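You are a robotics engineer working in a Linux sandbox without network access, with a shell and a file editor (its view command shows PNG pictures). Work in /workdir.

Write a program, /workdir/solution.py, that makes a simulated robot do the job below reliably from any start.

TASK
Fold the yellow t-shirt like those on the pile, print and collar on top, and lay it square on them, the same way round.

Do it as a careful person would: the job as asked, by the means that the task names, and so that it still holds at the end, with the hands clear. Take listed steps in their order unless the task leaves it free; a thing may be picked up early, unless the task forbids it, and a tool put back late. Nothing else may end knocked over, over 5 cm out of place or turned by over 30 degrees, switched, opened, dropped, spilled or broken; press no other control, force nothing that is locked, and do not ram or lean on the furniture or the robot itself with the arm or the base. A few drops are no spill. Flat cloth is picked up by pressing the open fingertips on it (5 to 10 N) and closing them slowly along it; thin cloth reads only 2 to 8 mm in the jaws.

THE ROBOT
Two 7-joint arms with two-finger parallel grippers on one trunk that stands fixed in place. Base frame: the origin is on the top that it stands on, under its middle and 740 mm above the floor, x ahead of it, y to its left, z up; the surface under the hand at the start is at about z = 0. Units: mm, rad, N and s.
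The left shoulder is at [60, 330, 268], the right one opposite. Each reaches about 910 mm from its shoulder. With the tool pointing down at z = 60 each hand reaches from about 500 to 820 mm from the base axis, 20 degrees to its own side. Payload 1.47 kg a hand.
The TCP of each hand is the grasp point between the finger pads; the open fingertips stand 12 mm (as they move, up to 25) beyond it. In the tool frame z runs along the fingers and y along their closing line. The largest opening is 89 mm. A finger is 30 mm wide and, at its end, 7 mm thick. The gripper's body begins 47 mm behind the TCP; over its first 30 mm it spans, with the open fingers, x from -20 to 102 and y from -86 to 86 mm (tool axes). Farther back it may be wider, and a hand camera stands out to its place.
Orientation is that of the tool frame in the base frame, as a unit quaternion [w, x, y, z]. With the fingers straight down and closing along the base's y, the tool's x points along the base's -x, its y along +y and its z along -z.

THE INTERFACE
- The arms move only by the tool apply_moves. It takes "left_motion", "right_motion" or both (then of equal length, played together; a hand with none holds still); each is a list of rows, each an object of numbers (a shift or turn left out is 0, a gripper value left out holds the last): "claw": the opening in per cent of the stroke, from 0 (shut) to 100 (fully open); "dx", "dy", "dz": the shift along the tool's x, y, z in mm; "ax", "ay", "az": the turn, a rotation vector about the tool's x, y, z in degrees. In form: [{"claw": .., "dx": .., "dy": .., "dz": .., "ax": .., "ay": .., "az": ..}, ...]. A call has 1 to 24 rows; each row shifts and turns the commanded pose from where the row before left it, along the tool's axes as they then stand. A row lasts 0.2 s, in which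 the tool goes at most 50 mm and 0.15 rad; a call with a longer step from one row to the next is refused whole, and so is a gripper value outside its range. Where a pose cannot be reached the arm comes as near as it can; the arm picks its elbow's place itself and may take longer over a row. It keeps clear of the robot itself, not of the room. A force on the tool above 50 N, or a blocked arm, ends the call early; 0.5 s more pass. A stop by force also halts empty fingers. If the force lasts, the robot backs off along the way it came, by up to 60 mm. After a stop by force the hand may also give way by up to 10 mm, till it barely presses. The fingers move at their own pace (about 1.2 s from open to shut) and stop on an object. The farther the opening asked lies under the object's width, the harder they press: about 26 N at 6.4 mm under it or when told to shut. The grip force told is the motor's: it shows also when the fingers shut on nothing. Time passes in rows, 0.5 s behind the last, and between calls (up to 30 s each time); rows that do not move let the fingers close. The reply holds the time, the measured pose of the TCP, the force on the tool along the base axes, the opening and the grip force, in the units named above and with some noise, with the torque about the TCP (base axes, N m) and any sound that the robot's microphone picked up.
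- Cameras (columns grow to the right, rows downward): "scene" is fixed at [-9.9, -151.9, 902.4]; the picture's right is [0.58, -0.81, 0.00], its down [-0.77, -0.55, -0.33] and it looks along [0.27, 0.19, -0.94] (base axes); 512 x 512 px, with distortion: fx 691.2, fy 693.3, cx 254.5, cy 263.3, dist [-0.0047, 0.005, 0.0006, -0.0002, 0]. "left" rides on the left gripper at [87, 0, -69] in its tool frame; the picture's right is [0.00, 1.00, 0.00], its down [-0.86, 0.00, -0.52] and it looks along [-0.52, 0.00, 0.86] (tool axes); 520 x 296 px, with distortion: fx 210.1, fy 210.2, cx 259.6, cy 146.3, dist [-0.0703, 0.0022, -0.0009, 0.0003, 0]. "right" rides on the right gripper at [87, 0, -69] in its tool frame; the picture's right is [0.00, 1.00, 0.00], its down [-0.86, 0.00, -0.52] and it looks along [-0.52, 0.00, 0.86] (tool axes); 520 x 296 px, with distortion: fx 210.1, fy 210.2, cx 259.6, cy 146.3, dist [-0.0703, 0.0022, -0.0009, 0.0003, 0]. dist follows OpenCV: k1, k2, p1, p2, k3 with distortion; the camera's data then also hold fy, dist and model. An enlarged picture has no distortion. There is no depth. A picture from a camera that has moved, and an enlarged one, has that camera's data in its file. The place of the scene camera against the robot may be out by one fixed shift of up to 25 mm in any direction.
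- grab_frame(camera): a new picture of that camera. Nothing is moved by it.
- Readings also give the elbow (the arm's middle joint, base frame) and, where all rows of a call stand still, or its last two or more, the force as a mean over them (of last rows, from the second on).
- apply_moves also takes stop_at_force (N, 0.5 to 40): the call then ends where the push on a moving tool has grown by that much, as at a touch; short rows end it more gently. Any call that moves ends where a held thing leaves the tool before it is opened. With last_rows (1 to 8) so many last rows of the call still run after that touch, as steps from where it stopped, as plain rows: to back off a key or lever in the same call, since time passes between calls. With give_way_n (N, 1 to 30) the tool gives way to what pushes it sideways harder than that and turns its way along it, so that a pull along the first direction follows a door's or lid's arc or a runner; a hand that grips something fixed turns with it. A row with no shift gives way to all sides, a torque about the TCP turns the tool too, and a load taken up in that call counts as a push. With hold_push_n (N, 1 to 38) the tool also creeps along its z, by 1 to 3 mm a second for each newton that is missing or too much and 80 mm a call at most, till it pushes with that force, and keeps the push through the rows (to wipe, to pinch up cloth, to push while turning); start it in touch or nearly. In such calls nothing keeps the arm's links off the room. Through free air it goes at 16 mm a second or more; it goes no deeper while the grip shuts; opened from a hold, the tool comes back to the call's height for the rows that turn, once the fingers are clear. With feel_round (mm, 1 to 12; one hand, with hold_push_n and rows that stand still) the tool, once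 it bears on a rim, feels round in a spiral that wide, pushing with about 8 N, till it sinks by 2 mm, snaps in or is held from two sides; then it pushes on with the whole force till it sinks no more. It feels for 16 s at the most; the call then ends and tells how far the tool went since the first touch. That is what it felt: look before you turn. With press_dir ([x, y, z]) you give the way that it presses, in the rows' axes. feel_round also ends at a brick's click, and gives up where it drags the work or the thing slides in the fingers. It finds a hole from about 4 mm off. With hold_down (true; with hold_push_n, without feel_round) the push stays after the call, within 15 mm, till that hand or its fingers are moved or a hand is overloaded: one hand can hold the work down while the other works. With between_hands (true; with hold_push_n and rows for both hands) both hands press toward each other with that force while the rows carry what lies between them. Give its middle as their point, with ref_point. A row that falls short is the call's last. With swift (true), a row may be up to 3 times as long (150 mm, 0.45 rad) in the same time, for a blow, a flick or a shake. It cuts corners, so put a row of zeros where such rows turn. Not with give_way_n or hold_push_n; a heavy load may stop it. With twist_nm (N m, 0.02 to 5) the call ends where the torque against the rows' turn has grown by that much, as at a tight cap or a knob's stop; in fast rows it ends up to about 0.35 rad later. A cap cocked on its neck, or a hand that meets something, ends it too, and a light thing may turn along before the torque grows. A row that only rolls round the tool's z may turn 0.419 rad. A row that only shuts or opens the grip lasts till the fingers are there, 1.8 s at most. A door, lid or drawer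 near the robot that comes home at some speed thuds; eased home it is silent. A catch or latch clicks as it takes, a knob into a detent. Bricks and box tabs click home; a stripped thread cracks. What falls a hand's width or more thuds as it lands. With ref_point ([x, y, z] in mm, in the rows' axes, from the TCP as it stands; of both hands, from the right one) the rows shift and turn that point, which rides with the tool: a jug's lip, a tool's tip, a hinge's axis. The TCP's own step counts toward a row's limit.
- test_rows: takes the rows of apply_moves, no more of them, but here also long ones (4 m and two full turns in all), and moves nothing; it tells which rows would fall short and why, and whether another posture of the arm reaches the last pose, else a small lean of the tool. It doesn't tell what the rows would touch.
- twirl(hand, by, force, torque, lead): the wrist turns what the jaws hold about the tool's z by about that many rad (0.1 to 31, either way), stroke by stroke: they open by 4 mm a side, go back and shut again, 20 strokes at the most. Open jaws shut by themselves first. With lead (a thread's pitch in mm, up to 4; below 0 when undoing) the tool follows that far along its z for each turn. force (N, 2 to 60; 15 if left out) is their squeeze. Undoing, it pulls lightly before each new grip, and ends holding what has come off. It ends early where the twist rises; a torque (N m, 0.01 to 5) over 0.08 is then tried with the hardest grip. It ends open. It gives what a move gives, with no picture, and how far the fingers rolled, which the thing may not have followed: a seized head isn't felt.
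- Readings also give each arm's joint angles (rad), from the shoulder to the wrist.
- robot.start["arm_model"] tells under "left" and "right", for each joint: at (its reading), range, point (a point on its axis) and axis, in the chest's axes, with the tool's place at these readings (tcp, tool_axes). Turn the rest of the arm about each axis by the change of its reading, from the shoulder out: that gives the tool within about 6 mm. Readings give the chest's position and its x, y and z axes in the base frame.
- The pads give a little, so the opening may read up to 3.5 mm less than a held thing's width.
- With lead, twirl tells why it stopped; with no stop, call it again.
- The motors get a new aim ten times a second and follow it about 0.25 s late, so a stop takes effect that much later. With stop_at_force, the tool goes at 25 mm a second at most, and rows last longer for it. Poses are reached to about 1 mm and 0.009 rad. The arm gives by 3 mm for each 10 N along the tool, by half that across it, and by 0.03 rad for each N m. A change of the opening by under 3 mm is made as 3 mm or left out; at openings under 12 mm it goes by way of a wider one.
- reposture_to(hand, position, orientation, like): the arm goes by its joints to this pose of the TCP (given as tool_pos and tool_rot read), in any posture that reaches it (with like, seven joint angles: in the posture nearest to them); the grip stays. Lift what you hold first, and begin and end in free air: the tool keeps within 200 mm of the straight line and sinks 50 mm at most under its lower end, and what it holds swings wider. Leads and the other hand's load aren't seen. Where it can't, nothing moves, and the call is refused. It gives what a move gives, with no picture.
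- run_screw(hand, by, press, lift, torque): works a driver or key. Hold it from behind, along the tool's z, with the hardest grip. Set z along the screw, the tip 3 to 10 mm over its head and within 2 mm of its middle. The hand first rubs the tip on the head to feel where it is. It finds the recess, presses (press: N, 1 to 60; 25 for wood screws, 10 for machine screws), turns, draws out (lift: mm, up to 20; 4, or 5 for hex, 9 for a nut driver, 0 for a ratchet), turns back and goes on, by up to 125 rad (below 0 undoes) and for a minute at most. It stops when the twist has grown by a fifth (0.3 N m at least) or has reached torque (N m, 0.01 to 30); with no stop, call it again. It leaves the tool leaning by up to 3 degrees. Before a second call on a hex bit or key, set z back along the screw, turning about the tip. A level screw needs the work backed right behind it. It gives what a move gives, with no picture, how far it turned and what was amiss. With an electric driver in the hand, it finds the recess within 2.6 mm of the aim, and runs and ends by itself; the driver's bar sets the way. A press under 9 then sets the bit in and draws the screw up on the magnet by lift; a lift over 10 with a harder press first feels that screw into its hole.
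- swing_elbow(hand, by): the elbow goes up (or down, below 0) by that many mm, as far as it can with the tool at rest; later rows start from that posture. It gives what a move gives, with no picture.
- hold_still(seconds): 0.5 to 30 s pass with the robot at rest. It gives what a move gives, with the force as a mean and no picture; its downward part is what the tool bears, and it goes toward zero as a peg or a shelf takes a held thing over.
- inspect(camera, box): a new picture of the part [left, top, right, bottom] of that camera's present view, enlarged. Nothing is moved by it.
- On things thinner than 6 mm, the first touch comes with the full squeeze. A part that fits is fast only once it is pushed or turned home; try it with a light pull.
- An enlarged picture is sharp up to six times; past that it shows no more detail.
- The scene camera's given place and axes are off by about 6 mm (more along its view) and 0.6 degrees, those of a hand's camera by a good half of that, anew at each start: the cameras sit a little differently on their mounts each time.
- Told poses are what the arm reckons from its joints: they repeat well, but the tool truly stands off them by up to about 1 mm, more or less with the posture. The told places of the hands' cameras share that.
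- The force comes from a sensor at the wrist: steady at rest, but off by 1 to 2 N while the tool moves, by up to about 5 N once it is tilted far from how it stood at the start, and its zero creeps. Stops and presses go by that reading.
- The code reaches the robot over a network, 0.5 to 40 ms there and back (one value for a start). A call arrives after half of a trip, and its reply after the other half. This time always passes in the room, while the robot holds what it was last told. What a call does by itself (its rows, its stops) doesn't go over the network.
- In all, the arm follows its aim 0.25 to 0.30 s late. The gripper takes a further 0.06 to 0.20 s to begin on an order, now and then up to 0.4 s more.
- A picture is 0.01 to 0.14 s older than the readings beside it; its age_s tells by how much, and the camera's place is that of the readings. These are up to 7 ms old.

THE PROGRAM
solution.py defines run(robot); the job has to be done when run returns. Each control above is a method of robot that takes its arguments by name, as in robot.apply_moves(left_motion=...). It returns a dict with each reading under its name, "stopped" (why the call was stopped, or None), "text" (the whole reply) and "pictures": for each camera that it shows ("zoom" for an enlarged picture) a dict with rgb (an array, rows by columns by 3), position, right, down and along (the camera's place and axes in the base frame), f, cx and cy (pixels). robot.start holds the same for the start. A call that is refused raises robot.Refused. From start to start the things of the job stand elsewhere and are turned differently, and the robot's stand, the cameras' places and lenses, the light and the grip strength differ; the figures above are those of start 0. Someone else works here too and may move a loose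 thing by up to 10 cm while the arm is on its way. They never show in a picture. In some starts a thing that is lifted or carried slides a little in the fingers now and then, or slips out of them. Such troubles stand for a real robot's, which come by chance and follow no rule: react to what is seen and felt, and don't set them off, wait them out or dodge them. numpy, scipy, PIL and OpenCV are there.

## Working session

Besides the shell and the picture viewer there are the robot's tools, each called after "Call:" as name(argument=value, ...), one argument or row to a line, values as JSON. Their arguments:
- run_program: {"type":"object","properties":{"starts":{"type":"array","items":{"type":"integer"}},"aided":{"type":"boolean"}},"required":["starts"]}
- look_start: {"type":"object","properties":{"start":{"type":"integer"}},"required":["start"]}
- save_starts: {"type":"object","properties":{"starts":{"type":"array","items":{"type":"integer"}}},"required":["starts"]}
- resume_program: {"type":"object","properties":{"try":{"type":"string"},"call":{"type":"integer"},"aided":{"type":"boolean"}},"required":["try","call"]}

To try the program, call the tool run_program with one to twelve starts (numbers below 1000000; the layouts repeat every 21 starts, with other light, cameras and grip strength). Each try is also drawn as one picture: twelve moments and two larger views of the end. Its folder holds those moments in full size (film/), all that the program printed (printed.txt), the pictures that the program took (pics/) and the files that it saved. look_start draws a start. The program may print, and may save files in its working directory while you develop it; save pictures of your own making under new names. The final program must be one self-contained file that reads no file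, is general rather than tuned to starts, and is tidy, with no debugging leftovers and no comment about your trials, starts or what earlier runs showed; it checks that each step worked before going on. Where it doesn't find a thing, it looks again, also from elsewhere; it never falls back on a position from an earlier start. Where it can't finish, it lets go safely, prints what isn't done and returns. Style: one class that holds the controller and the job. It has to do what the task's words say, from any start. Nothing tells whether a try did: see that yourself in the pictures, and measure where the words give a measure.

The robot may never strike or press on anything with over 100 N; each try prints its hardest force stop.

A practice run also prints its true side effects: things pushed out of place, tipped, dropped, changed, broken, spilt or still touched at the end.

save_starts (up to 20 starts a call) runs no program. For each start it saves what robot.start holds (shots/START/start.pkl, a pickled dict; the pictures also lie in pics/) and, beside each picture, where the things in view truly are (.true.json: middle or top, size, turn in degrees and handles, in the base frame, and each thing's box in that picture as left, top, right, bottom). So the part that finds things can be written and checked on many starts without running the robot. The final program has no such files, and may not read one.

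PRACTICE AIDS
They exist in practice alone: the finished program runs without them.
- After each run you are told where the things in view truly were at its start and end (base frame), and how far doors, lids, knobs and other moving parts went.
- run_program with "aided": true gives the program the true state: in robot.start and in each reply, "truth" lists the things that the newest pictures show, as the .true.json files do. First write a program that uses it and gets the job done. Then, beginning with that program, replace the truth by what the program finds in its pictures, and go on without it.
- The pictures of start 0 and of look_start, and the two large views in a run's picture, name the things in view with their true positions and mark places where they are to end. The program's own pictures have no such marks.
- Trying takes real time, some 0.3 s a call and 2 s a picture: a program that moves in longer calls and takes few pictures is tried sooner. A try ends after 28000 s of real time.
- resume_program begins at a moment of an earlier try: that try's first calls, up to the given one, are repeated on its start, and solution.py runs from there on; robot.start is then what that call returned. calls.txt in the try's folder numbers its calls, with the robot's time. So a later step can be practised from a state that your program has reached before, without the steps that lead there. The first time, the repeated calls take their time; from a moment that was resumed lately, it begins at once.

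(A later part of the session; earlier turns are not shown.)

```bash
cd /workdir && cat src/1_head.py src/2_init.py src/3_plan.py
```

```text
"""Spreads a crumpled t-shirt, folds it with two hands and lays it on the pile.

Lengths are in mm and angles in degrees, but for joint angles (rad). A pose is
[x, y, z, yaw, pitch, roll] of the shut fingertips; at zero angles the fingers
point down and the hand's camera is on the far side.
"""
from collections import namedtuple
from contextlib import suppress
from heapq import heappop, heappush
from itertools import product

import cv2
import numpy as np
from scipy import ndimage
from scipy.spatial.transform import Rotation

HANDS = ("left", "right")
SIDE = {"left": 1, "right": -1}
OTHER = {"left": "right", "right": "left"}

# The arms. The left one counts joints 1, 3, 5 and 7 the other way round.
SHOULDER = {hand: np.array([60.0, 330.0 * SIDE[hand], 268.0]) for hand in HANDS}
SENSE = {"left": np.array([-1, 1, -1, 1, -1, 1, -1]), "right": np.ones(7)}
LINKS = np.array([[0, 0, 0], [0, 0, 0], [52.5, 0, 293], [-77.5, 0, 342.5],
                  [0, 0, 0], [-76, 0, 0], [0, 0, 247]])
FLANGE = np.diag([-1.0, -1.0, 1.0])
JOINT_LOW = np.array([-2.5, -1.7, -2.5, 0.9, -2.0, 0.3, -2.8])
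JOINT_HIGH = np.array([2.5, 1.8, 2.5, 2.9, 2.0, 2.5, 2.8])
JOINT_MIDDLE = (JOINT_LOW + JOINT_HIGH) / 2
FINGER, STROKE = 25.0, 89.0
UP, YAW, _, ROLL = np.eye(6)[2:]

# Balls that cover an arm: link, centre in that link's axes, radius.
BALLS = np.array([
    [2, 0, 0, 0, 78], [2, 0, 0, 110, 60], [2, 10, 0, 205, 58], [3, 0, 0, 0, 60], [3, 0, 48, 0, 50], [3, 0, -48, 0, 50],
    [3, -60, 0, 85, 55], [3, -77, 0, 170, 48], [3, -77, 0, 255, 50], [5, 0, 0, 0, 55],
    [6, 0, 0, 0, 50], [6, 0, 0, 65, 46], [6, 0, 20, 130, 42], [6, 0, -20, 130, 42],
    [6, 0, 42, 188, 24], [6, 0, -42, 188, 24], [6, -50, 0, 140, 24], [6, -85, 0, 175, 26]])
RADII = BALLS[:, 4].astype(np.float32)
WRIST = 9
SHY_RADII = RADII + np.pad([21, 6], (0, len(RADII) - 2)).astype(np.float32)

# Upright things on the table (x, y, radius, height) and how far the arms may swing.
COLUMNS = np.array([[60, 330, 64, 200], [60, -330, 64, 200], [5, 0, 52, 260], [-25, 0, 22, 900]])
REAR_LIMIT, FRONT_LIMIT, SIDE_ROOM, TABLE_DEPTH = -155.0, 665.0, 250.0, 720.0

# The tool orientations among which a path is chosen.
YAWS = np.arange(-180, 181, 15.0)
PITCHES = np.arange(-60, 61, 12.0)
ROLLS = np.arange(-36, 37, 12.0)

# Strains: what is sought in placing the pile, what will do there, what a plan may have, and where a move is given up.
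EASY, FAIR, BEARABLE, TOO_MUCH = 0.45, 0.6, 0.8, 1.3

# Sights from which a hand's camera is calibrated: its way aside from the print, its height, yaw and pitch.
SIGHTS = ((0, 470, -75, -24), (0, 470, 75, -24), (0, 270, 0, -30), (150, 400, 0, -42), (-150, 540, 0, -12))
EYE = np.array([87.0, 0.0, -69.0 - FINGER])

# The grid on which pictures are laid flat.
CELL = 2.0
ORIGIN = np.array([0.0, -960.0])
GRID = (360, 1060)

# About how high the pile is.
PILE_HEIGHT = 60.0

# The shirt: its length, the width of its body, and the cloth that a fold's bend takes up.
SHIRT_LENGTH, SHIRT_WIDTH = 425.0, 318.0
SIDE_BEND, MIDDLE_BEND = 18.0, 30.0

# How often the job is begun anew before it is given up, and the moves to spread the shirt each time.
ROUNDS, SPREAD_MOVES = 4, 18

# The pile is pushed by whole steps. Ways to push it: camera behind or not, lean, way off the middle, cost.
PUSH_STEP = 20.0
STANCES = ((1, 12, 0, 0.0), (1, 6, 0, 0.2), (0, 15, 0, 0.5), (0, 24, 0, 1.0),
           (1, 6, 26, 1.0), (1, 6, -26, 1.0), (0, 15, 26, 1.3), (0, 15, -26, 1.3))

# Jaws that read less than this hold no cloth.
THINNEST = 1.2

# Where along the folded strip its edges are measured.
ROWS = np.arange(30.0, 390.0, 10.0)

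# A point of a route: the fingertips' place, the heading of the closing line and
# the horizontal direction of the fingers, each with its weight. A firm closing
# line (1 or more) is also kept level, or rises in the direction of the fingers.
Way = namedtuple("Way", "tip jaws firm lean bias", defaults=(0.0, 0.0, (0.0, 0.0), 1.0))
Plan = namedtuple("Plan", "cost strain paths")
Pile = namedtuple("Pile", "centre collar length width top mark skew", defaults=((0.0, 0.0), 0.0))
Cloth = namedtuple("Cloth", "points outline printed")
Lie = namedtuple("Lie", "origin axis")
Packet = namedtuple("Packet", "lie picks length mark", defaults=(0.0,))
Push = namedtuple("Push", "hand pose step cost works kind")


class Mishap(Exception):
    """A step did not work out."""


class Blocked(Mishap):
    """An arm has no free way, and has not moved."""


class Miss(Mishap):
    """The fingers shut beside the cloth, which lies much as before."""


def unit(angle):
    return np.array([np.cos(np.radians(angle)), np.sin(np.radians(angle))])


def heading(vector):
    vector = np.asarray(vector)
    return np.degrees(np.arctan2(vector[..., 1], vector[..., 0]))


def wrap(angle, span=360.0):
    return (angle + span / 2) % span - span / 2


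def length(vector):
    return np.sqrt(np.sum(np.square(vector), axis=-1))


def direction(vector):
    return vector / (length(vector)[..., None] + 1e-9)


def across(vector):
    return np.array([-vector[1], vector[0]])


def above(point, z):
    return np.array([point[0], point[1], z], float)


def excess(amount):
    return np.square(np.maximum(amount, 0))


def spin(axis, angle):
    """Rotation matrices about one coordinate axis; angle in rad."""
    first, second = (axis + 1) % 3, (axis + 2) % 3
    matrix = np.zeros(np.shape(angle) + (3, 3))
    matrix[..., axis, axis] = 1
    matrix[..., first, first] = matrix[..., second, second] = np.cos(angle)
    matrix[..., second, first] = np.sin(angle)
    matrix[..., first, second] = -matrix[..., second, first]
    return matrix


def tool_frame(pose):
    """The TCP and the tool's axes of a pose."""
    yaw, pitch, roll = np.moveaxis(np.radians(pose[..., 3:]), -1, 0)
    axes = spin(2, yaw) @ spin(1, pitch) @ spin(0, roll + np.pi)
    return pose[..., :3] - FINGER * axes[..., 2], axes


def local(lie, points):
    """Points as seen from the middle of the hem: toward the collar, and to the left of that."""
    return (points - lie.origin) @ np.array([lie.axis, across(lie.axis)]).T


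def placed(lie, along, aside):
    return lie.origin + along * lie.axis + aside * across(lie.axis)


def pile_lie(pile):
    return Lie(pile.centre, unit(pile.collar))


def pile_corners(pile, margin=0.0):
    return np.array([placed(pile_lie(pile), a * (pile.length / 2 + margin), b * (pile.width / 2 + margin))
                     for a, b in ((1, 1), (1, -1), (-1, -1), (-1, 1))])


def laden(pile):
    """The pile with one more shirt on it."""
    return pile._replace(top=pile.top + 28)


def pile_distance(pile, points):
    """How far points lie outside the pile's outline."""
    return length(np.maximum(abs(local(pile_lie(pile), points)) - [pile.length / 2, pile.width / 2], 0))


class ShirtFolder:
    """The controller of both arms, and the job."""

    def __init__(self, robot):
        self.robot = robot
        self.now = robot.hold_still(seconds=0.5)
        self.aim = {hand: self.measured(hand) for hand in HANDS}
        self.cells = ORIGIN + CELL * np.moveaxis(np.indices(GRID), 0, -1)
        self.far, self.ends = 600.0, (-400.0, 600.0)
        self.mounts = {}
        self.pile = None
        self.home = None
        self.spot = np.array([330.0, 0.0])
        self.holding = set()
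        self.barred = set()
        self.misses = 0
        self.stacked = False

    # ------------------------------------------------------------------ kinematics

    @staticmethod
    def chain(hand, joints):
        """The place and the axes of each link, and the TCP."""
        axes, place = np.eye(3), SHOULDER[hand] + np.zeros(joints.shape[:-1] + (3,))
        places, turns = [], []
        for index, link in enumerate(LINKS):
            axes = axes @ spin(2 - index % 2, joints[..., index])
            places.append(place)
            turns.append(axes)
            place = place + axes @ link
        return places, turns, place

    def balls(self, hand, joints):
        places, turns, _ = self.chain(hand, joints)
        return np.stack([places[link] + turns[link] @ np.array(centre, float)
                         for link, *centre, _ in BALLS], axis=-2).astype(np.float32)

    @staticmethod
    def upright_posture(hand, pose):
        """Joint angles with the elbow straight up, and how far the wrist falls short."""
        tcp, axes = tool_frame(pose)
        along = axes[..., 2]
        hub = tcp - LINKS[6, 2] * along - SHOULDER[hand]
        upper, fore = length(LINKS[2]), length(LINKS[3])
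        upper_kink, fore_kink = np.arctan2(LINKS[2:4, 0], LINKS[2:4, 2])
        forearm, wrist = hub * [1, 1, 0], hub
        for _ in range(5):
            before = wrist
            wrist = hub + LINKS[5, 0] * direction(forearm - along * np.sum(forearm * along, -1)[..., None])
            span = length(wrist)
            swing = np.arctan2(wrist[..., 1], wrist[..., 0])
            bend = np.arccos(np.clip((span ** 2 - upper ** 2 - fore ** 2) / (2 * upper * fore), -1, 1))
            rise = np.arccos(np.clip((upper ** 2 + span ** 2 - fore ** 2) / (2 * upper * span), -1, 1))
            shoulder = np.arctan2(length(wrist[..., :2]), wrist[..., 2]) - rise - upper_kink
            elbow = bend + upper_kink - fore_kink
            frame = spin(2, swing) @ spin(1, shoulder + elbow)
            forearm = frame[..., 2]
        rest = np.swapaxes(frame, -1, -2) @ axes @ FLANGE
        twist = swing - np.radians(pose[..., 3])
        twist = twist + wrap(np.arctan2(rest[..., 2, 1], -rest[..., 2, 0]) - twist, 2 * np.pi)
        joints = np.stack([swing, shoulder, 0 * swing, elbow, np.arctan2(rest[..., 1, 2], rest[..., 0, 2]),
                           np.arccos(np.clip(rest[..., 2, 2], -1, 1)), twist], axis=-1)
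        return joints, np.maximum(span - upper - fore, 0) + length(wrist - before)

    def track(self, hand, joints, poses):
        """The joint angles through which the arm's own controller follows poses."""
        states = []
        for tcp, axes in zip(*tool_frame(poses)):
            for _ in range(2):
                places, turns, now = self.chain(hand, joints)
                miss = axes @ FLANGE @ turns[6].T
                miss = np.r_[(tcp - now) / 300, (miss - miss.T)[[2, 0, 1], [1, 2, 0]] / 2]
                pins = np.array([turn[:, 2 - index % 2] for index, turn in enumerate(turns)])
                rates = np.hstack([np.cross(pins, now - places) / 300, pins])
                step = rates @ np.linalg.solve(rates.T @ rates + 1e-4 * np.eye(6), miss)
                joints = joints + np.clip(step, -0.3, 0.3)
            states.append(joints)
        return np.array(states)

    # -------------------------------------------------------------------- planning

    def strain(self, joints, balls, short, pile, caution=0.0):
        """Zero well inside all limits, about one at a joint's end or at a touch."""
        x, y, z = np.moveaxis(balls, -1, 0)
        gaps = [x - min(REAR_LIMIT, self.far - TABLE_DEPTH) - caution, FRONT_LIMIT - x, z + 8,
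                y - self.ends[0] + SIDE_ROOM, self.ends[1] + SIDE_ROOM - y]
        for *place, radius, height in COLUMNS:
            aside = np.maximum(np.hypot(x - place[0], y - place[1]) - radius, 0)
            gaps.append(np.hypot(aside, np.maximum(z - height, 0)))
            gaps[-1][..., :2] = 1e3
        if pile is not None:
            gaps.append(np.hypot(pile_distance(pile, balls[..., :2]), np.maximum(z - pile.top, 0)) + 8)
        room = excess(1 - (np.min(gaps, axis=0) - RADII) / 25).max(-1)
        own = self.clash(balls[..., WRIST:, :], balls[..., :2, :], RADII[WRIST:], RADII[:2] - 20)
        ends = excess(np.maximum(JOINT_LOW - joints, joints - JOINT_HIGH) / 0.25).sum(-1)
        return room + own + ends + excess(short / 6)

    @staticmethod
    def clash(balls, others, radii=SHY_RADII, other_radii=SHY_RADII):
        squares = (np.sum(balls ** 2, -1)[..., None] + np.sum(others ** 2, -1)[..., None, :]
                   - 2 * balls @ np.swapaxes(others, -1, -2))
        gaps = np.sqrt(np.maximum(squares, 0)) - radii[:, None] - other_radii
        return excess(1 - gaps.min(axis=(-1, -2)) / 30)

    def lone_strain(self, hand, poses, pile, caution=0.0):
        """The strain of one arm in poses, while the other one rests."""
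        joints, short = self.upright_posture(hand, poses)
        balls = self.balls(hand, joints)
        return self.strain(joints, balls, short, pile, caution) + self.clash(balls, self.resting(OTHER[hand]))

    def resting(self, hand):
        return self.balls(hand, self.upright_posture(hand, self.rest_pose(hand))[0])

    def options(self, hand, route, pile):
        """All orientations at each point of a route, with their costs and the arm's balls."""
        poses, costs = [], []
        for way in route:
            outward = heading(way.tip - SHOULDER[hand])
            yaws = outward + wrap(way.jaws - outward, 15) + YAWS
            angles = np.stack(np.meshgrid(yaws, PITCHES, ROLLS, indexing="ij"), axis=-1)
            pose = np.concatenate([np.broadcast_to(way.tip, angles.shape), angles], axis=-1)
            askew = np.cos(np.radians(angles[..., 0] - way.jaws)) ** 2
            cost = 12 * way.firm * askew + 1e3 * (askew > 0.6) * (way.firm >= 0.2)
            axes = tool_frame(pose)[1]
            cost += 3 * way.bias * length(axes[..., :2, 2] - way.lean) ** 2
            if way.firm >= 1:
                rising = axes[..., 2, 1] * (axes[..., :2, 1] @ way.lean) > 0
                cost += 1e3 * (abs(angles[..., 2]) > rising * np.degrees(length(way.lean)) + 6)
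                cost += 0.1 * abs(angles[..., 1] / 12) ** 4
            poses.append(pose)
            costs.append(cost)
        poses = np.array(poses)
        joints, short = self.upright_posture(hand, poses)
        balls = self.balls(hand, joints)
        return poses, np.array(costs) + 10 * self.strain(joints, balls, short, pile, 25.0), balls

    @staticmethod
    def cheapest(route, poses, costs, stiffness):
        """The cheapest sequence of orientations that twists no firm hold: its cost and its indices."""
        def turning(step, axis):
            before, after = (np.moveaxis(poses[k, ..., 3 + axis], axis, 0)[:, 0, 0] for k in (step - 1, step))
            change, (start, end) = after[:, None] - before, route[step - 1:step + 1]
            cost = stiffness * change ** 2 * (0.02, 0.05, 0.05)[axis] / (length(end.tip - start.tip) + 30)
            twisted = not axis and min(start.firm, end.firm) >= 0.2 and abs(change - wrap(end.jaws - start.jaws, 180)) > 35
            return cost + 1e3 * twisted

        totals = [costs[0]]
        for step in range(1, len(poses)):
            total = totals[-1]
            for axis in range(3):
                total = (np.moveaxis(total, axis, -1)[..., None, :] + turning(step, axis)).min(-1)
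                total = np.moveaxis(total, -1, axis)
            totals.append(total + costs[step])
        picks = [np.unravel_index(totals[-1].argmin(), totals[-1].shape)]
        for step in range(len(poses) - 1, 0, -1):
            total = totals[step - 1] + sum(np.ix_(*[turning(step, axis)[picks[0][axis]] for axis in range(3)]))
            picks.insert(0, np.unravel_index(total.argmin(), total.shape))
        return totals[-1].min(), (np.arange(len(poses)), *np.transpose(picks))

    @staticmethod
    def subdivide(paths, pace):
        """Cuts paths of equal length into steps that one row can make."""
        poses = np.array(list(paths.values()))
        parts = [poses[:, :1]]
        for start, end in zip(np.moveaxis(poses[:, :-1], 1, 0), np.moveaxis(poses[:, 1:], 1, 0)):
            change = end - start
            turn = np.hypot(abs(change[:, 3]) + abs(change[:, 5]) * 0.9, change[:, 4]).max()
            turn = max(turn, np.hypot(change[:, 3], abs(change[:, 4]) + abs(change[:, 5])).max())
            count = int(max(length(change[:, :3]).max() / pace, turn / 8.0, 0.01) + 0.999)
            parts.append(start[:, None] + change[:, None] * np.arange(1, count + 1)[:, None] / count)
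        return dict(zip(paths, np.concatenate(parts, axis=1)))

    @staticmethod
    def part_way(start, end, share):
        return end._replace(tip=start.tip + share * (end.tip - start.tip), firm=min(start.firm, end.firm),
                            jaws=start.jaws + share * wrap(end.jaws - start.jaws, 180))

    def plan(self, stages, pile, stiffness=1.0):
        """Chooses the orientations for stages, each a list of points {hand: Way}.

        An arm that has no part in them is taken to rest.
        """
        points, cuts = [], []
        for stage in stages:
            for point in stage:
                last = points[-1] if points else point
                count = int(max(length(point[hand].tip - last[hand].tip) for hand in point) / 125) + 1
                points += [{hand: self.part_way(last[hand], way, step / count) for hand, way in point.items()}
                           for step in range(1, count)] + [point]
            cuts.append(len(points))
        hands = list(points[0])
        routes = {hand: [point[hand] for point in points] for hand in hands}
        options = {hand: self.options(hand, routes[hand], pile) for hand in hands}
        taken = {hand: self.resting(hand)[None] for hand in HANDS}
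        paths, cost = {}, {}
        for hand in hands * len(hands):
            poses, costs, balls = options[hand]
            costs = costs.copy()
            if OTHER[hand] in paths or len(hands) == 1:
                others = np.broadcast_to(taken[OTHER[hand]], (len(poses), len(BALLS), 3))
                for here, mine, other in zip(costs, balls, others):
                    likely = here < here.min() + 15
                    here[~likely] += 100
                    here[likely] += 10 * self.clash(mine[likely], other)
            cost[hand], picks = self.cheapest(routes[hand], poses, costs, stiffness)
            paths[hand], taken[hand] = poses[picks], balls[picks]
        strain = 0.0
        for hand, poses in self.subdivide(paths, 50).items():
            joints, short = self.upright_posture(hand, poses)
            taken[hand] = self.balls(hand, joints)
            strain = np.maximum(strain, self.strain(joints, taken[hand], short, pile))
        strain = np.maximum(strain, self.clash(taken["left"], taken["right"])).max()
        parts = [{hand: path[start:end] for hand, path in paths.items()} for start, end in zip([0] + cuts, cuts)]
        plans = [Plan(sum(cost.values()) + 10 * strain, strain, parts)]
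        if strain > EASY and stiffness < 5 and sum(cost.values()) < 120:
            plans.append(self.plan(stages, pile, 5.0))
        return min(plans, key=lambda plan: plan.strain)

    def best_plan(self, choices, pile):
        """The first easy plan among the choices, else the cheapest bearable one."""
        plans = []
        for stages in choices:
            plans.append(self.plan(stages, pile))
            if plans[-1].strain < 0.2 and plans[-1].cost < 10:
                break
        plans = [plan for plan in plans if plan.strain < BEARABLE]
        if not plans:
            raise Mishap("the arms cannot reach")
        return min(plans, key=lambda plan: plan.cost).paths

    @staticmethod
    def rest_pose(hand):
        return np.array([400.0, 440.0 * SIDE[hand], 260.0, 0.0, 0.0, 0.0])

    @staticmethod
    def pair(centre, z, line, span, jaws=(90, 90), firm=0.1, lean=(0.0, 0.0), bias=1.0):
        """Both hands on a level line, which heads from the right one to the left one."""
        return {hand: Way(above(centre + SIDE[hand] * span / 2 * unit(line), z), line + turn, firm, lean, bias)
                for hand, turn in zip(HANDS, jaws)}

    def wheel(self, centres, z, lines, span):
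        """Both hands going from one centre to another while their line turns."""
        count = int(max(abs(lines[1] - lines[0]) / 30, length(centres[1] - centres[0]) / 125)) + 2
        return [self.pair(centre, z, line, span, firm=0.3)
                for centre, line in zip(np.linspace(*centres, count), np.linspace(*lines, count))]

    @staticmethod
    def approach(spots, z=0.0, lean=(0.0, 0.0)):
        """The points of a pinch: a hover, then the spots {hand: (place, closing line)} with a lean that grows."""
        middle = np.mean([place for place, _ in spots.values()], axis=0)
        hover = {}
        for hand, (place, jaws) in spots.items():
            reach = place + direction(place - middle) * max(125 - length(place - middle), 0) - SHOULDER[hand][:2]
            over = SHOULDER[hand][:2] + direction(reach) * np.clip(length(reach), 230, 730)
            hover[hand] = Way(above(over, z + 110), jaws, 0.3)
        leans = [np.multiply(lean, 0.45), lean] if length(lean) > 0.3 else [lean]
        return [hover] + [{hand: Way(above(place, z), jaws, 1.0, lean, 1 + 28 * length(lean))
                           for hand, (place, jaws) in spots.items()} for lean in leans]

    @staticmethod
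    def leaving(point, away=(0.0, 0.0), rise=35.0):
        """The two points by which opened fingers draw up and off the cloth."""
        return [{hand: way._replace(tip=way.tip + above(away, rise)) for hand, way in point.items()},
                {hand: Way(way.tip + above(away, 250) * 0.4, way.jaws, bias=0.3) for hand, way in point.items()}]

    @staticmethod
    def shifted(paths, shifts):
        return {hand: path + np.r_[shifts[hand], 0, 0, 0, 0] for hand, path in paths.items()}
```

```bash
cd /workdir && cat src/4_move.py
```

```text
    # ---------------------------------------------------------------------- moving

    def measured(self, hand, yaw_near=0.0):
        w, *vector = self.now[hand + "_tool_rot"]
        turn = Rotation.from_quat([*vector, w])
        yaw, pitch, roll = turn.as_euler("ZYX", degrees=True)
        tip = np.array(self.now[hand + "_tool_pos"]) + turn.apply([0, 0, FINGER])
        return np.array([*tip, yaw_near + wrap(yaw - yaw_near), pitch, wrap(roll - 180)])

    def joints(self, hand):
        return np.array(self.now[hand + "_joint angles"]) * SENSE[hand]

    def command(self, name, **arguments):
        try:
            self.now = getattr(self.robot, name)(**arguments)
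        except self.robot.Refused as refusal:
            raise Blocked(f"{name} was refused: {refusal}") from refusal

    @staticmethod
    def rows(poses):
        """The rows that lead from the first of some poses through the others."""
        tcp, axes = tool_frame(poses)
        back = np.swapaxes(axes[:-1], -1, -2)
        shifts = (back @ np.diff(tcp, axis=0)[..., None])[..., 0]
        turns = Rotation.from_matrix(back @ axes[1:]).as_rotvec(degrees=True)
        return [dict(zip(("dx", "dy", "dz", "ax", "ay", "az"), row)) for row in np.hstack([shifts, turns]).round(4).tolist()]

    def play(self, paths, **options):
        """One call of rows, from each path's first pose to its last."""
        self.command("apply_moves", **{hand + "_motion": self.rows(poses) for hand, poses in paths.items()}, **options)
        missed = False
        for hand, poses in paths.items():
            reached = self.measured(hand, poses[-1, 3])
            off = length(reached[:3] - poses[-1, :3]) > 20
            self.aim[hand] = reached if off or self.now["stopped"] else poses[-1]
            missed |= off
        if any(self.now[hand + "_opening"] < THINNEST for hand in self.holding):
            raise Mishap("the cloth slipped out")
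        if (self.now["stopped"] or missed) and "stop_at_force" not in options:
            raise Mishap(self.now["stopped"] or "a hand fell short")

    def foresee(self, paths):
        """How many of the poses the arms can follow before an elbow is due to be raised, whose, and the strains."""
        joints = {hand: self.joints(hand)[None] for hand in HANDS}
        for hand, poses in paths.items():
            joints[hand] = self.track(hand, self.joints(hand), poses)
        balls = {hand: self.balls(hand, joints[hand]) for hand in HANDS}
        count, bent, strains = min(len(next(iter(paths.values()))) - 1, 24), None, 0.0
        for hand, poses in paths.items():
            upright = self.upright_posture(hand, poses)[0]
            ideal = self.balls(hand, upright)
            strain, least = (self.strain(state, mine, 0, None) + self.clash(mine, balls[OTHER[hand]], RADII, RADII)
                             for state, mine in ((joints[hand], balls[hand]), (upright, ideal)))
            worse = (strain > least + 0.3) | (abs(joints[hand][:, 2]) > 1.2)
            drifted = length(self.chain(hand, (joints[hand] + upright) / 2)[2] - tool_frame(poses)[0]) > 14
            due = (worse | drifted & (worse.any() | (poses[:, 2] > 150)))[1:count + 1]
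            if due.any():
                count, bent = int(due.argmax()), hand
            strains = np.maximum(strains, strain)
        return count, bent, strains

    def raise_elbow(self, hand):
        """Puts a drifted elbow straight up again, if there is room for the swing."""
        swing = self.balls(hand, np.linspace(self.joints(hand), self.upright_posture(hand, self.aim[hand])[0], 8))
        if self.strain(JOINT_MIDDLE, swing, 0, None).max() < 1:
            with suppress(Mishap):
                self.reposture(hand, self.aim[hand])

    def settle(self, seconds):
        """Readies the arms for laying, and lets the hanging cloth come to rest."""
        for hand in HANDS:
            if abs(self.joints(hand)[2]) > 0.3:
                self.raise_elbow(hand)
        self.command("hold_still", seconds=seconds)

    def glide(self, paths, pace=45.0, **options):
        """Moves the hands together through poses, raising an elbow again where it has drifted."""
        for hand, path in paths.items():
            self.aim[hand] = self.aim[hand] + [0, 0, 0, 360 * round((path[0][3] - self.aim[hand][3]) / 360), 0, 0]
        paths = self.subdivide({hand: np.vstack([self.aim[hand], path]) for hand, path in paths.items()}, pace)
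        done, raised = 0, set()
        while done < len(next(iter(paths.values()))) - 1:
            count, bent, strains = self.foresee({hand: path[done:] for hand, path in paths.items()})
            if not count and (bent in raised or abs(self.joints(bent)[2]) < 0.03):
                count = 1 + np.cumprod(strains[2:4] < BEARABLE).sum()
            if strains[:count + 1].max() > max(TOO_MUCH, strains[0] + 0.05):
                raise Mishap("an arm has no room")
            if not count:
                self.raise_elbow(bent)
                raised.add(bent)
                continue
            self.play({hand: path[done:done + count + 1] for hand, path in paths.items()}, **options)
            if self.now["stopped"]:
                return
            done, raised = done + count, set()

    def set_claws(self, hands, claw):
        hands = [hand for hand in hands if abs(self.now[hand + "_opening"] - STROKE * claw / 100) > 4]
        if hands:
            self.command("apply_moves", **{hand + "_motion": [{"claw": float(claw)}] for hand in hands})

    def reposture(self, hand, pose):
        """Takes a hand to a pose by its joints, with the elbow straight up."""
        tcp, axes = tool_frame(pose)
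        *vector, w = Rotation.from_matrix(axes).as_quat().tolist()
        self.command("reposture_to", hand=hand, position=tcp.tolist(), orientation=[w, *vector],
                     like=(self.upright_posture(hand, pose)[0] * SENSE[hand]).tolist())
        self.aim[hand] = self.measured(hand, pose[3])
        if self.now["stopped"]:
            raise Mishap(self.now["stopped"])

    def risk(self, hand, poses):
        """How much more than at its ends an arm is strained while its joints go straight from pose to pose."""
        postures = [self.joints(hand), *self.upright_posture(hand, np.array(poses))[0]]
        joints = np.vstack([np.linspace(start, end, 14) for start, end in zip(postures, postures[1:])])
        balls, tcp = self.balls(hand, joints), self.chain(hand, joints)[2]
        strain = self.strain(JOINT_MIDDLE, balls, 0, self.pile)
        strain += 0.5 * self.clash(balls, self.balls(OTHER[hand], self.joints(OTHER[hand])), RADII, RADII)
        floor = 45 if self.pile is None else np.maximum(self.pile.top - excess(pile_distance(self.pile, tcp[:, :2]) / 12), 35)
        strain += excess(1 - (tcp[:, 2] - FINGER - floor) / 20)
        return strain.max() - max(strain[0], strain[-1])

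    def swing_to(self, hand, pose):
        """Takes an empty hand to a pose by its joints, by way of another place if something is in the way."""
        yaw = np.clip((self.aim[hand][3] + pose[3]) / 2, -90, 90)
        routes = [[pose]] + [[np.array([x, y, 280, yaw, 0, 0]), pose] for x in (320, 420) for y in range(-440, 441, 220)]
        for _ in range(3):
            risks = [self.risk(hand, routes[0])]
            if risks[0] > 0.3:
                risks += [self.risk(hand, route) for route in routes[1:]]
            if min(risks) > 1:
                break
            ways = [length(np.diff([self.aim[hand], *route], axis=0)[:, :3]).sum() for route in routes[:len(risks)]]
            with suppress(Blocked):
                for stop in routes.pop(np.argmin(np.add(risks, np.array(ways) / 3000))):
                    self.reposture(hand, stop)
                return
        raise Blocked("an arm has no free way")

    def travel(self, hand, pose):
        """Takes an empty hand to a pose; near the robot, the last of the way may have to be a straight line."""
        if length(self.aim[hand][:3] - pose[:3]) < 2 and length(wrap(self.aim[hand][3:] - pose[3:])) < 2:
            return
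        try:
            self.swing_to(hand, pose)
        except Blocked:
            if pose[0] > 330:
                raise
            self.swing_to(hand, np.r_[350, 0.9 * pose[1], max(pose[2], 200), pose[3:]])
            self.glide({hand: [pose]})

    def rest(self, hands=HANDS):
        """Takes hands to their rests, but the other one first if it is in the way."""
        for hand in sorted(hands, key=lambda hand: -SIDE[hand] * self.aim[hand][1]):
            try:
                self.travel(hand, self.rest_pose(hand))
            except Blocked:
                if OTHER[hand] in self.holding:
                    raise
                self.travel(OTHER[hand], self.rest_pose(OTHER[hand]))
                self.travel(hand, self.rest_pose(hand))

    def hover(self, paths, claw):
        """Takes the hands to the first poses of their paths; a hand without one rests."""
        order = sorted(paths, key=lambda hand: length(self.aim[hand][:3] - self.rest_pose(hand)[:3]) < 10)
        self.rest([OTHER[order[0]]])
        for hand in order:
            self.travel(hand, paths[hand][0])
        self.set_claws(paths, claw)

    def pinch(self, paths, claw=45, pinned=None, depth=0.0):
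        """Presses the open fingertips on the cloth at the paths' ends and shuts them.

        The finger on the side that pinned points to stays in its place, so that the cloth does too.
        On cloth of some depth the hand tilts as it shuts, so that the other finger scrapes along the table.
        """
        self.hover(paths, claw)
        claws = np.array([claw] * 3 + [0] if pinned is None else [claw, claw, *np.linspace(claw, 15, 3 + claw // 16), 0])
        halves = claws * STROKE / 200
        starts, motions = {}, {}
        for hand, path in paths.items():
            level = path[-1] - path[-1, 5] * ROLL
            sign = 0 if pinned is None else np.sign(tool_frame(level)[1][:2, 1] @ pinned)
            tilts = np.arange(0.0, 21.0, 2.0)
            joints, short = self.upright_posture(hand, level - np.outer(tilts, sign * ROLL))
            most = tilts[self.strain(joints, self.balls(hand, joints), short, None) < BEARABLE].max(initial=0)
            poses = level - np.outer(np.minimum(np.degrees(depth / (2 * halves + 1)), most), sign * ROLL)
            finger = sign * halves[:, None] * tool_frame(poses)[1][..., 1]
            poses[:, :3] += finger[0] - finger
            starts[hand] = poses[0] + np.outer([45, 9 + depth / 2 + 15 * abs(np.sin(np.radians(level[4])))], UP)
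            motions[hand + "_motion"] = [dict(row, claw=float(now)) for row, now in zip(self.rows(poses), claws[1:])]
        self.glide(starts)
        self.command("apply_moves", **motions, hold_push_n=7.0)
        stopped = self.now["stopped"]
        self.set_claws([hand for hand in paths if self.now[hand + "_opening"] > 9], 0)
        for hand in paths:
            self.aim[hand] = self.measured(hand, self.aim[hand][3]) - 3.5 * UP
        self.holding = set(paths)
        if stopped or any(self.now[hand + "_opening"] < THINNEST for hand in paths):
            self.misses += 1
            self.release()
            raise Miss("the fingers missed the cloth")
        self.misses = 0

    def deeper(self):
        """How much farther into the cloth a pinch is to go after misses."""
        return 6.0 * (self.misses % 4)

    def release(self, retreat=None, claw=40, keep=()):
        """Opens the fingers and draws them off the cloth, straight up if no way is given."""
        hands, self.holding = sorted(self.holding - set(keep)), set(keep)
        self.command("apply_moves", **{hand + "_motion": [{"claw": float(claw)}] * 3 for hand in hands})
        with suppress(Mishap):
            self.glide(retreat or {hand: [self.aim[hand] + 80 * UP] for hand in hands})

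    def set_down(self, courses):
        """Lets the shirt hang from one hand, and takes it down by the easiest of some courses."""
        hand = max(self.holding, key=lambda hand: self.now[hand + "_opening"])
        if len(self.holding) > 1:
            self.release(keep=[hand])
        self.rest([OTHER[hand]])
        start = (np.array([min(390.0, self.far - 130), self.aim[hand][1]]), 520)
        routes = [[{hand: Way(above(*point), bias=0.4)} for point in [start] + course] for course in courses]
        carry, retreat = self.best_plan([[route, self.leaving(route[-1])] for route in routes], self.pile)
        self.glide({hand: [self.aim[hand] + max(200 - self.aim[hand][2], 0) * UP]})
        self.reposture(hand, carry[hand][0])
        self.glide(carry)
        self.release(retreat)
        self.spot, self.stacked = np.mean([place for place, _ in courses[0]], axis=0), False

    def recover(self):
        """Lets go of whatever the hands still hold, low over the free part of the table."""
        tips = np.array([self.aim[hand][:3] for hand in self.holding if self.now[hand + "_opening"] >= THINNEST])
        with suppress(Mishap):
            if len(tips) and (tips[:, 2].max() > 150 or self.stacked):
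                self.set_down(self.trails())
        if self.holding:
            self.release()
```

```bash
cd /workdir && cat src/5_see.py
```

```text
    # ---------------------------------------------------------------------- seeing

    @staticmethod
    def project(picture, points):
        offset = points - np.array(picture["position"])
        depth = np.maximum(offset @ picture["along"], 1.0)
        x, y = offset @ picture["right"] / depth, offset @ picture["down"] / depth
        if "dist" in picture:
            square = np.minimum(x * x + y * y, 3.0)
            gain = 1 + picture["dist"][0] * square + picture["dist"][1] * square ** 2
            x, y = x * gain, y * gain
        return np.stack([picture["cx"] + picture["f"] * x, picture["cy"] + picture.get("fy", picture["f"]) * y], -1)

    def colours(self, view, z):
        """Masks on the table's grid, for things at height z: yellow cloth, blue print, table.

        Of the pictures in a view, a later one counts wherever it shows the place.
        """
        flat = np.zeros(GRID + (3,), np.float32)
        for picture in view:
            pixels = self.project(picture, np.dstack([self.cells, np.full(GRID, z)])).astype(np.float32)
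            shown = ((pixels > 1) & (pixels < np.array(picture["rgb"].shape[1::-1]) - 2)).all(-1)
            flat[shown] = cv2.remap(cv2.GaussianBlur(picture["rgb"], (0, 0), 0.7), pixels, None, cv2.INTER_LINEAR)[shown]
        red, green, blue = np.moveaxis(flat, -1, 0)
        yellow = (green > 1.6 * blue) & (red > 0.9 * green) & (red < 1.7 * green) & (red > 40)
        printed = (blue > 1.25 * green) & (red > 0.72 * green) & (blue > 45)
        table = (green > 1.22 * red) & (blue > 1.1 * red) & (blue < 1.35 * green) & (green > 35)
        x, y = np.moveaxis(self.cells, -1, 0)
        inside = (x < self.far + 20) & (y > self.ends[0] - 20) & (y < self.ends[1] + 20)
        return yellow & inside, ndimage.binary_opening(printed & inside), table

    @staticmethod
    def blobs(mask, least):
        """The connected parts of a mask with at least that area, the largest first."""
        labels, _ = ndimage.label(mask)
        areas = np.bincount(labels.ravel())[1:] * CELL ** 2
        return [labels == index + 1 for index in np.argsort(-areas) if areas[index] >= least]

    @staticmethod
    def solid(yellow, printed):
        mask = ndimage.binary_closing(yellow | printed, iterations=2)
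        return ndimage.binary_opening(ndimage.binary_fill_holes(mask), iterations=1)

    def picture(self, hand, box=None):
        """A picture from a hand's camera, or a part of it enlarged, with the camera's calibrated place."""
        if box is None:
            picture = self.robot.grab_frame(camera=hand)["pictures"][hand]
        else:
            picture = self.robot.inspect(camera=hand, box=box)["pictures"]["zoom"]
        axes = np.array([picture["right"], picture["down"], picture["along"]])
        shift, turn = self.mounts.get(hand, np.zeros((2, 3))) @ axes
        right, down, along = Rotation.from_rotvec(turn).apply(axes)
        return dict(picture, position=picture["position"] + shift, right=right, down=down, along=along)

    def snap(self, hand, target):
        """A view from a hand's camera: its whole picture, and the part round a target enlarged."""
        wide = self.picture(hand)
        size = np.array(wide["rgb"].shape[1::-1])
        corner = np.clip(self.project(wide, target) - 0.3 * size, 0, 0.4 * size)
        return [wide, self.picture(hand, np.r_[corner, corner + 0.6 * size].astype(int).tolist())]

    def viewpoint(self, hand, eye, yaw=0.0, pitch=-12.0):
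        """The cost and the pose with which a hand's camera stands at a place, turned about as asked."""
        poses = np.array([[0, 0, 0, turn, pitch - more, 0] for turn in YAWS for more in (0, 6, 12)], float)
        poses[:, :3] = eye - tool_frame(poses)[1] @ EYE
        costs = 10 * self.lone_strain(hand, poses, self.pile, 15.0)
        costs += abs(poses[:, 3] - yaw) / 30 + (pitch - poses[:, 4]) / 12
        return costs.min(), poses[costs.argmin()]

    def look(self, target, ahead, height):
        """Brings a hand's camera over a target, or somewhat ahead of it. Returns the hand and its view."""
        choices = {hand: self.viewpoint(hand, above(target + [ahead, 0, 0], height)) for hand in HANDS}
        hand = min(HANDS, key=lambda hand: choices[hand][0] - 3 * (hand in self.mounts) - SIDE[hand] * target[1] / 300)
        self.hover({hand: [choices[hand][1]]}, 100)
        return hand, self.snap(hand, target)

    def calibrate(self, hand, mark):
        """Finds how a camera sits on its hand from several sights of a print. Returns the print's height, or None."""
        self.mounts.pop(hand, None)
        outward = heading(mark[:2] - SHOULDER[hand][:2])
        spreads = np.array([2.0, 3.0, 3.0, 4.0, 0.005, 0.005, 0.005])
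        rows, sides = [np.eye(9)[2:] / spreads[:, None]], [np.eye(7)[0] * PILE_HEIGHT / spreads]
        for aside, z, yaw, pitch in SIGHTS:
            eye = above(mark[:2] + aside * SIDE[hand] * unit(outward + 90), z)
            cost, pose = self.viewpoint(hand, eye, outward / 2 + yaw, pitch)
            if cost > 9:
                continue
            with suppress(Mishap):
                self.hover({hand: [pose]}, 100)
            view = self.snap(hand, mark)
            seen = self.print_centre(view, mark[2], mark[:2])
            if seen is not None and length(seen - mark[:2]) < 50:
                axes = np.array([view[0]["right"], view[0]["down"], view[0]["along"]])
                ray = above(seen, mark[2]) - view[0]["position"]
                square = np.eye(3) - np.outer(ray, ray) / (ray @ ray)
                rows.append(square @ np.hstack([np.eye(3), -axes.T, np.cross(ray, axes).T]))
                sides.append(square @ view[0]["position"])
        fit, misfit = np.linalg.lstsq(np.vstack(rows), np.concatenate(sides), rcond=None)[:2]
        self.note("calibrated", hand, len(rows) - 1, fit[:6], np.degrees(fit[6:]) * 10, misfit)
        if len(rows) < 4 or misfit.sum() > 150:
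            return None
        self.mounts[hand] = fit[3:].reshape(2, 3)
        return fit[2]

    def survey(self):
        """Measures the table with both cameras. Returns where prints and yellow things lie."""
        for hand in sorted(HANDS, key=lambda hand: -SIDE[hand] * self.aim[hand][1]):
            self.travel(hand, np.array([450.0, 220.0 * SIDE[hand], 460.0, 0.0, -20.0, 0.0]))
        self.set_claws(HANDS, 0)
        views = [[self.picture(hand)] for hand in HANDS]
        table = np.logical_or(*[self.colours(view, 0.0)[2] for view in views])
        table = self.cells[self.blobs(ndimage.binary_opening(table, iterations=3), 0)[0]]
        self.ends = tuple(np.percentile(table[:, 1], [0.1, 99.9]))
        self.far = np.median([table[abs(table[:, 1] - y) < 20, 0].max() for y in np.arange(-300, 301, 50)])
        prints, things = [], []
        for view in views:
            yellow, printed, _ = self.colours(view, 45.0)
            prints += [self.cells[blob] for blob in self.blobs(ndimage.binary_closing(printed, iterations=4), 1200)]
            things += [self.cells[blob] for blob in self.blobs(self.solid(yellow, printed), 9000)]
        return [[points.mean(0) for points in sorted(found, key=len, reverse=True)] for found in (prints, things)]

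    def print_centre(self, view, z, near):
        """The middle of the round print that lies nearest to a place, also if a part of it is hidden."""
        printed = ndimage.binary_closing(self.colours(view, z)[1], iterations=3)
        centres = []
        for blob in self.blobs(ndimage.binary_fill_holes(printed), 4000):
            middle, circle = self.cells[blob].mean(0), cv2.minEnclosingCircle(self.cells[blob].astype(np.float32))[0]
            centres.append(middle if length(middle - circle) < 2.5 else np.array(circle))
        return min(centres, key=lambda centre: length(centre - near), default=None)

    def fit_pile(self, view, top, mark):
        """The folded shirt whose print has its middle at a mark, or None."""
        mask = self.solid(*self.colours(view, top)[:2]) & (length(self.cells - mark) < 230)
        cores = [self.cells[blob] for blob in self.blobs(ndimage.binary_opening(mask, iterations=8), 20000)]
        if not cores:
            return None
        core = min(cores, key=lambda points: length(points - mark).min())
        centre, size, angle = cv2.minAreaRect(core.astype(np.float32))
        collar = max(angle + np.arange(0, 360, 90), key=lambda turn: unit(turn) @ (centre - mark))
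        lie = Lie(np.array(centre), unit(collar))
        points = local(lie, self.cells[mask])
        points = points[(abs(points) < abs(local(lie, core)).max(0) + 14).all(1)]
        low, high = np.percentile(points, [0.1, 99.9], axis=0)
        if len(points) * CELL ** 2 < 0.82 * np.prod(high - low) or not 150 < min(size) < max(size) < 290:
            return None
        middle = (low + high) / 2
        return Pile(placed(lie, *middle), wrap(collar), *(high - low + CELL), top, local(lie, mark) - middle)

    def measure_pile(self, near, top=None):
        """Looks at the pile from straight above, or returns None. A camera is calibrated at its first sight of it."""
        pile = None
        for _ in range(4):
            hand, view = self.look(above(near, top or PILE_HEIGHT), 0, 470.0)
            mark = self.print_centre(view, top or PILE_HEIGHT, near)
            if mark is None:
                return None
            if top is None or (hand not in self.mounts and not self.stacked):
                top = self.calibrate(hand, above(mark, top or PILE_HEIGHT)) or top
                continue
            pile = self.fit_pile(view, top, mark)
            if pile is None and self.pile and length(mark - near) < 170:
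                return self.pile._replace(centre=mark - placed(pile_lie(self.pile), *self.pile.mark) + self.pile.centre)
            if pile is None or length(pile.centre - near) < 70:
                break
            near = pile.centre
        return pile

    def find_pile(self):
        """Finds the pile and the shirt anywhere on the table."""
        for _ in range(2):
            prints, things = self.survey()
            for near in prints[:3] + things[:3]:
                pile = self.measure_pile(near)
                if pile is not None:
                    self.pile = pile
                    self.spot = next((thing for thing in things if pile_distance(pile, thing) > 60), self.spot)
                    return
        raise Mishap("the pile is not in sight")

    def check_pile(self):
        """Sees where the pile now stands, by the print and the heading of its top shirt."""
        seen = self.measure_pile(self.pile.centre, self.pile.top)
        if seen is None:
            self.find_pile()
            return
        pile = self.pile._replace(centre=placed(pile_lie(seen), *seen.mark), collar=seen.collar - self.pile.skew + seen.skew)
        self.pile = pile._replace(centre=placed(pile_lie(pile), *np.negative(pile.mark)))

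    def cloth_in(self, view, z=5.0):
        """The loose shirt in a view, or None."""
        yellow, printed, _ = self.colours(view, z)
        eye = np.array(view[0]["position"])
        corners = pile_corners(self.pile, 12)
        corners = np.vstack([corners, eye[:2] + (corners - eye[:2]) * (eye[2] - z) / (eye[2] - self.pile.top)])
        hidden = np.zeros(GRID, np.uint8)
        cv2.fillConvexPoly(hidden, cv2.convexHull(((corners - ORIGIN) / CELL)[:, ::-1].astype(np.int32)), 1)
        found = self.blobs(self.solid(yellow, printed) & (hidden == 0), 12000)
        if not found:
            return None
        contours, _ = cv2.findContours(found[0].astype(np.uint8), cv2.RETR_EXTERNAL, cv2.CHAIN_APPROX_NONE)
        outline = ORIGIN + CELL * max(contours, key=len)[:, 0, ::-1]
        return Cloth(self.cells[found[0]], outline, self.cells[printed & found[0]])

    def see_shirt(self):
        """Looks at the shirt from above, searching for it if need be, and sees that the pile is in its place."""
        for attempt in range(5):
            over = above([self.middle_line(), np.clip(self.spot[1], -520, 520)], 0)
            view = self.look(over, 90, 590.0)[1]
            expected = placed(pile_lie(self.pile), *self.pile.mark)
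            mark = self.print_centre(view, self.pile.top, expected)
            if not attempt and mark is not None and 40 < length(mark - expected) < 130:
                self.check_pile()
            cloth = self.cloth_in(view)
            if cloth is None:
                self.find_pile()
                continue
            self.spot = (cloth.outline.min(0) + cloth.outline.max(0)) / 2
            if abs(self.spot[1] - over[1]) < 130 or attempt > 2:
                return cloth
        raise Mishap("the shirt is not in sight")

    def see_closely(self, place):
        """Looks at a folded shirt from right above a place on it."""
        return self.cloth_in(self.look(above(place, 10), 0, 400.0)[1], 10.0) or self.see_shirt()

    # ---------------------------------------------------------------------- shapes

    def nip(self, cloth, tip, reach=36.0):
        """Where to pinch a corner of the cloth, and the closing line across it."""
        points = cloth.points[cloth.points[:, 0] < self.far - 8]
        reach += 1.5 * self.deeper()
        distances = length(points - tip)
        place = points[distances < distances.min() + reach].mean(0)
        inward = points[distances < distances.min() + 2 * reach].mean(0) - place
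        return place, heading(inward) + 90

    @staticmethod
    def far_ends(cloth):
        """The two points of the outline that lie farthest apart, the left one first."""
        hull = cv2.convexHull(cloth.outline.astype(np.float32))[:, 0].astype(float)
        distances = length(hull[:, None] - hull)
        return sorted(hull[list(np.unravel_index(distances.argmax(), distances.shape))], key=lambda end: -end[1])

    def find_hem(self, cloth):
        """The hem's right and left corner, seen toward the collar, if the hem lies free."""
        corners = cv2.approxPolyDP(cloth.outline.astype(np.float32), 4.0, True)[:, 0].astype(float)
        best, least = None, 0.16
        for right, left in product(corners, repeat=2):
            if not 0.6 < length(left - right) / SHIRT_WIDTH < 1.08:
                continue
            lie = self.hem_lie([right, left])
            along, aside = local(lie, cloth.points).T
            low, high = self.edges(lie, cloth, 30, 60)
            if along.min() < -20 or not 0.86 < (high - low) / SHIRT_WIDTH < 1.05:
                continue
            if len(cloth.printed) * CELL ** 2 > 2500 and (abs(local(lie, cloth.printed).mean(0) - [265, 0]) > 70).any():
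                continue
            inside = (along > -6) & (abs(aside - (low + high) / 2) < (high - low) / 2 + 4 + 0.15 * along)
            stray = np.sum((along < 150) & ~inside) / 150
            unfilled = [max(1 - np.sum(inside & (along > 0) & (along < depth)) * CELL ** 2 / (depth * (high - low)), 0)
                        for depth in (40, 150)]
            misfit = 3 * stray * CELL ** 2 / (high - low) + 0.5 * unfilled[0] + unfilled[1] + np.mean(along < -3)
            if misfit < least:
                best, least = [placed(lie, 0, low), placed(lie, 0, high)], misfit
        return best

    @staticmethod
    def edges(lie, cloth, start, end):
        """The right and the left edge of the cloth between two distances from the hem."""
        along, aside = local(lie, cloth.points).T
        band = aside[(along >= start) & (along < end)]
        return np.array([band.min(), band.max()]) if len(band) else np.zeros(2)

    @staticmethod
    def top_edge(lie, cloth, asides):
        along, aside = local(lie, cloth.points).T
        return np.array([along[abs(aside - at) < 3].max(initial=-50) for at in asides])

    @staticmethod
    def hem_lie(hem):
        return Lie(np.mean(hem, axis=0), -across(direction(hem[1] - hem[0])))

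    def spread_lie(self, cloth, hem):
        """The middle line of a shirt that lies spread from hem to collar, else None."""
        lie = self.hem_lie(hem)
        sides = np.array([self.edges(lie, cloth, start, start + 20) for start in range(20, 200, 20)])
        slope, offset = np.polyfit(np.arange(30, 200, 20), sides.mean(1), 1)
        guess = offset + slope * 300
        top = self.top_edge(lie, cloth, guess + np.arange(-150, 151, 3))
        lopsided = [np.std(top[at:at + 35] - top[at:at - 35:-1]) for at in range(35, 66)]
        neck = guess + 3 * (np.argmin(lopsided) - 15)
        origin = placed(lie, 0, offset)
        lie = Lie(origin, direction(placed(lie, SHIRT_LENGTH, (2 * neck + guess) / 3) - origin))
        top = self.top_edge(lie, cloth, [-115, -55, 55, 115]) / SHIRT_LENGTH
        halves = np.array([self.edges(lie, cloth, start, start + 20) for start in range(20, 340, 20)]) * [-1, 1]
        if (top > [0.87, 0.95, 0.95, 0.87]).all() and top.max() < 1.06 and halves.min() > 0.41 * SHIRT_WIDTH:
            return lie
        return None
```

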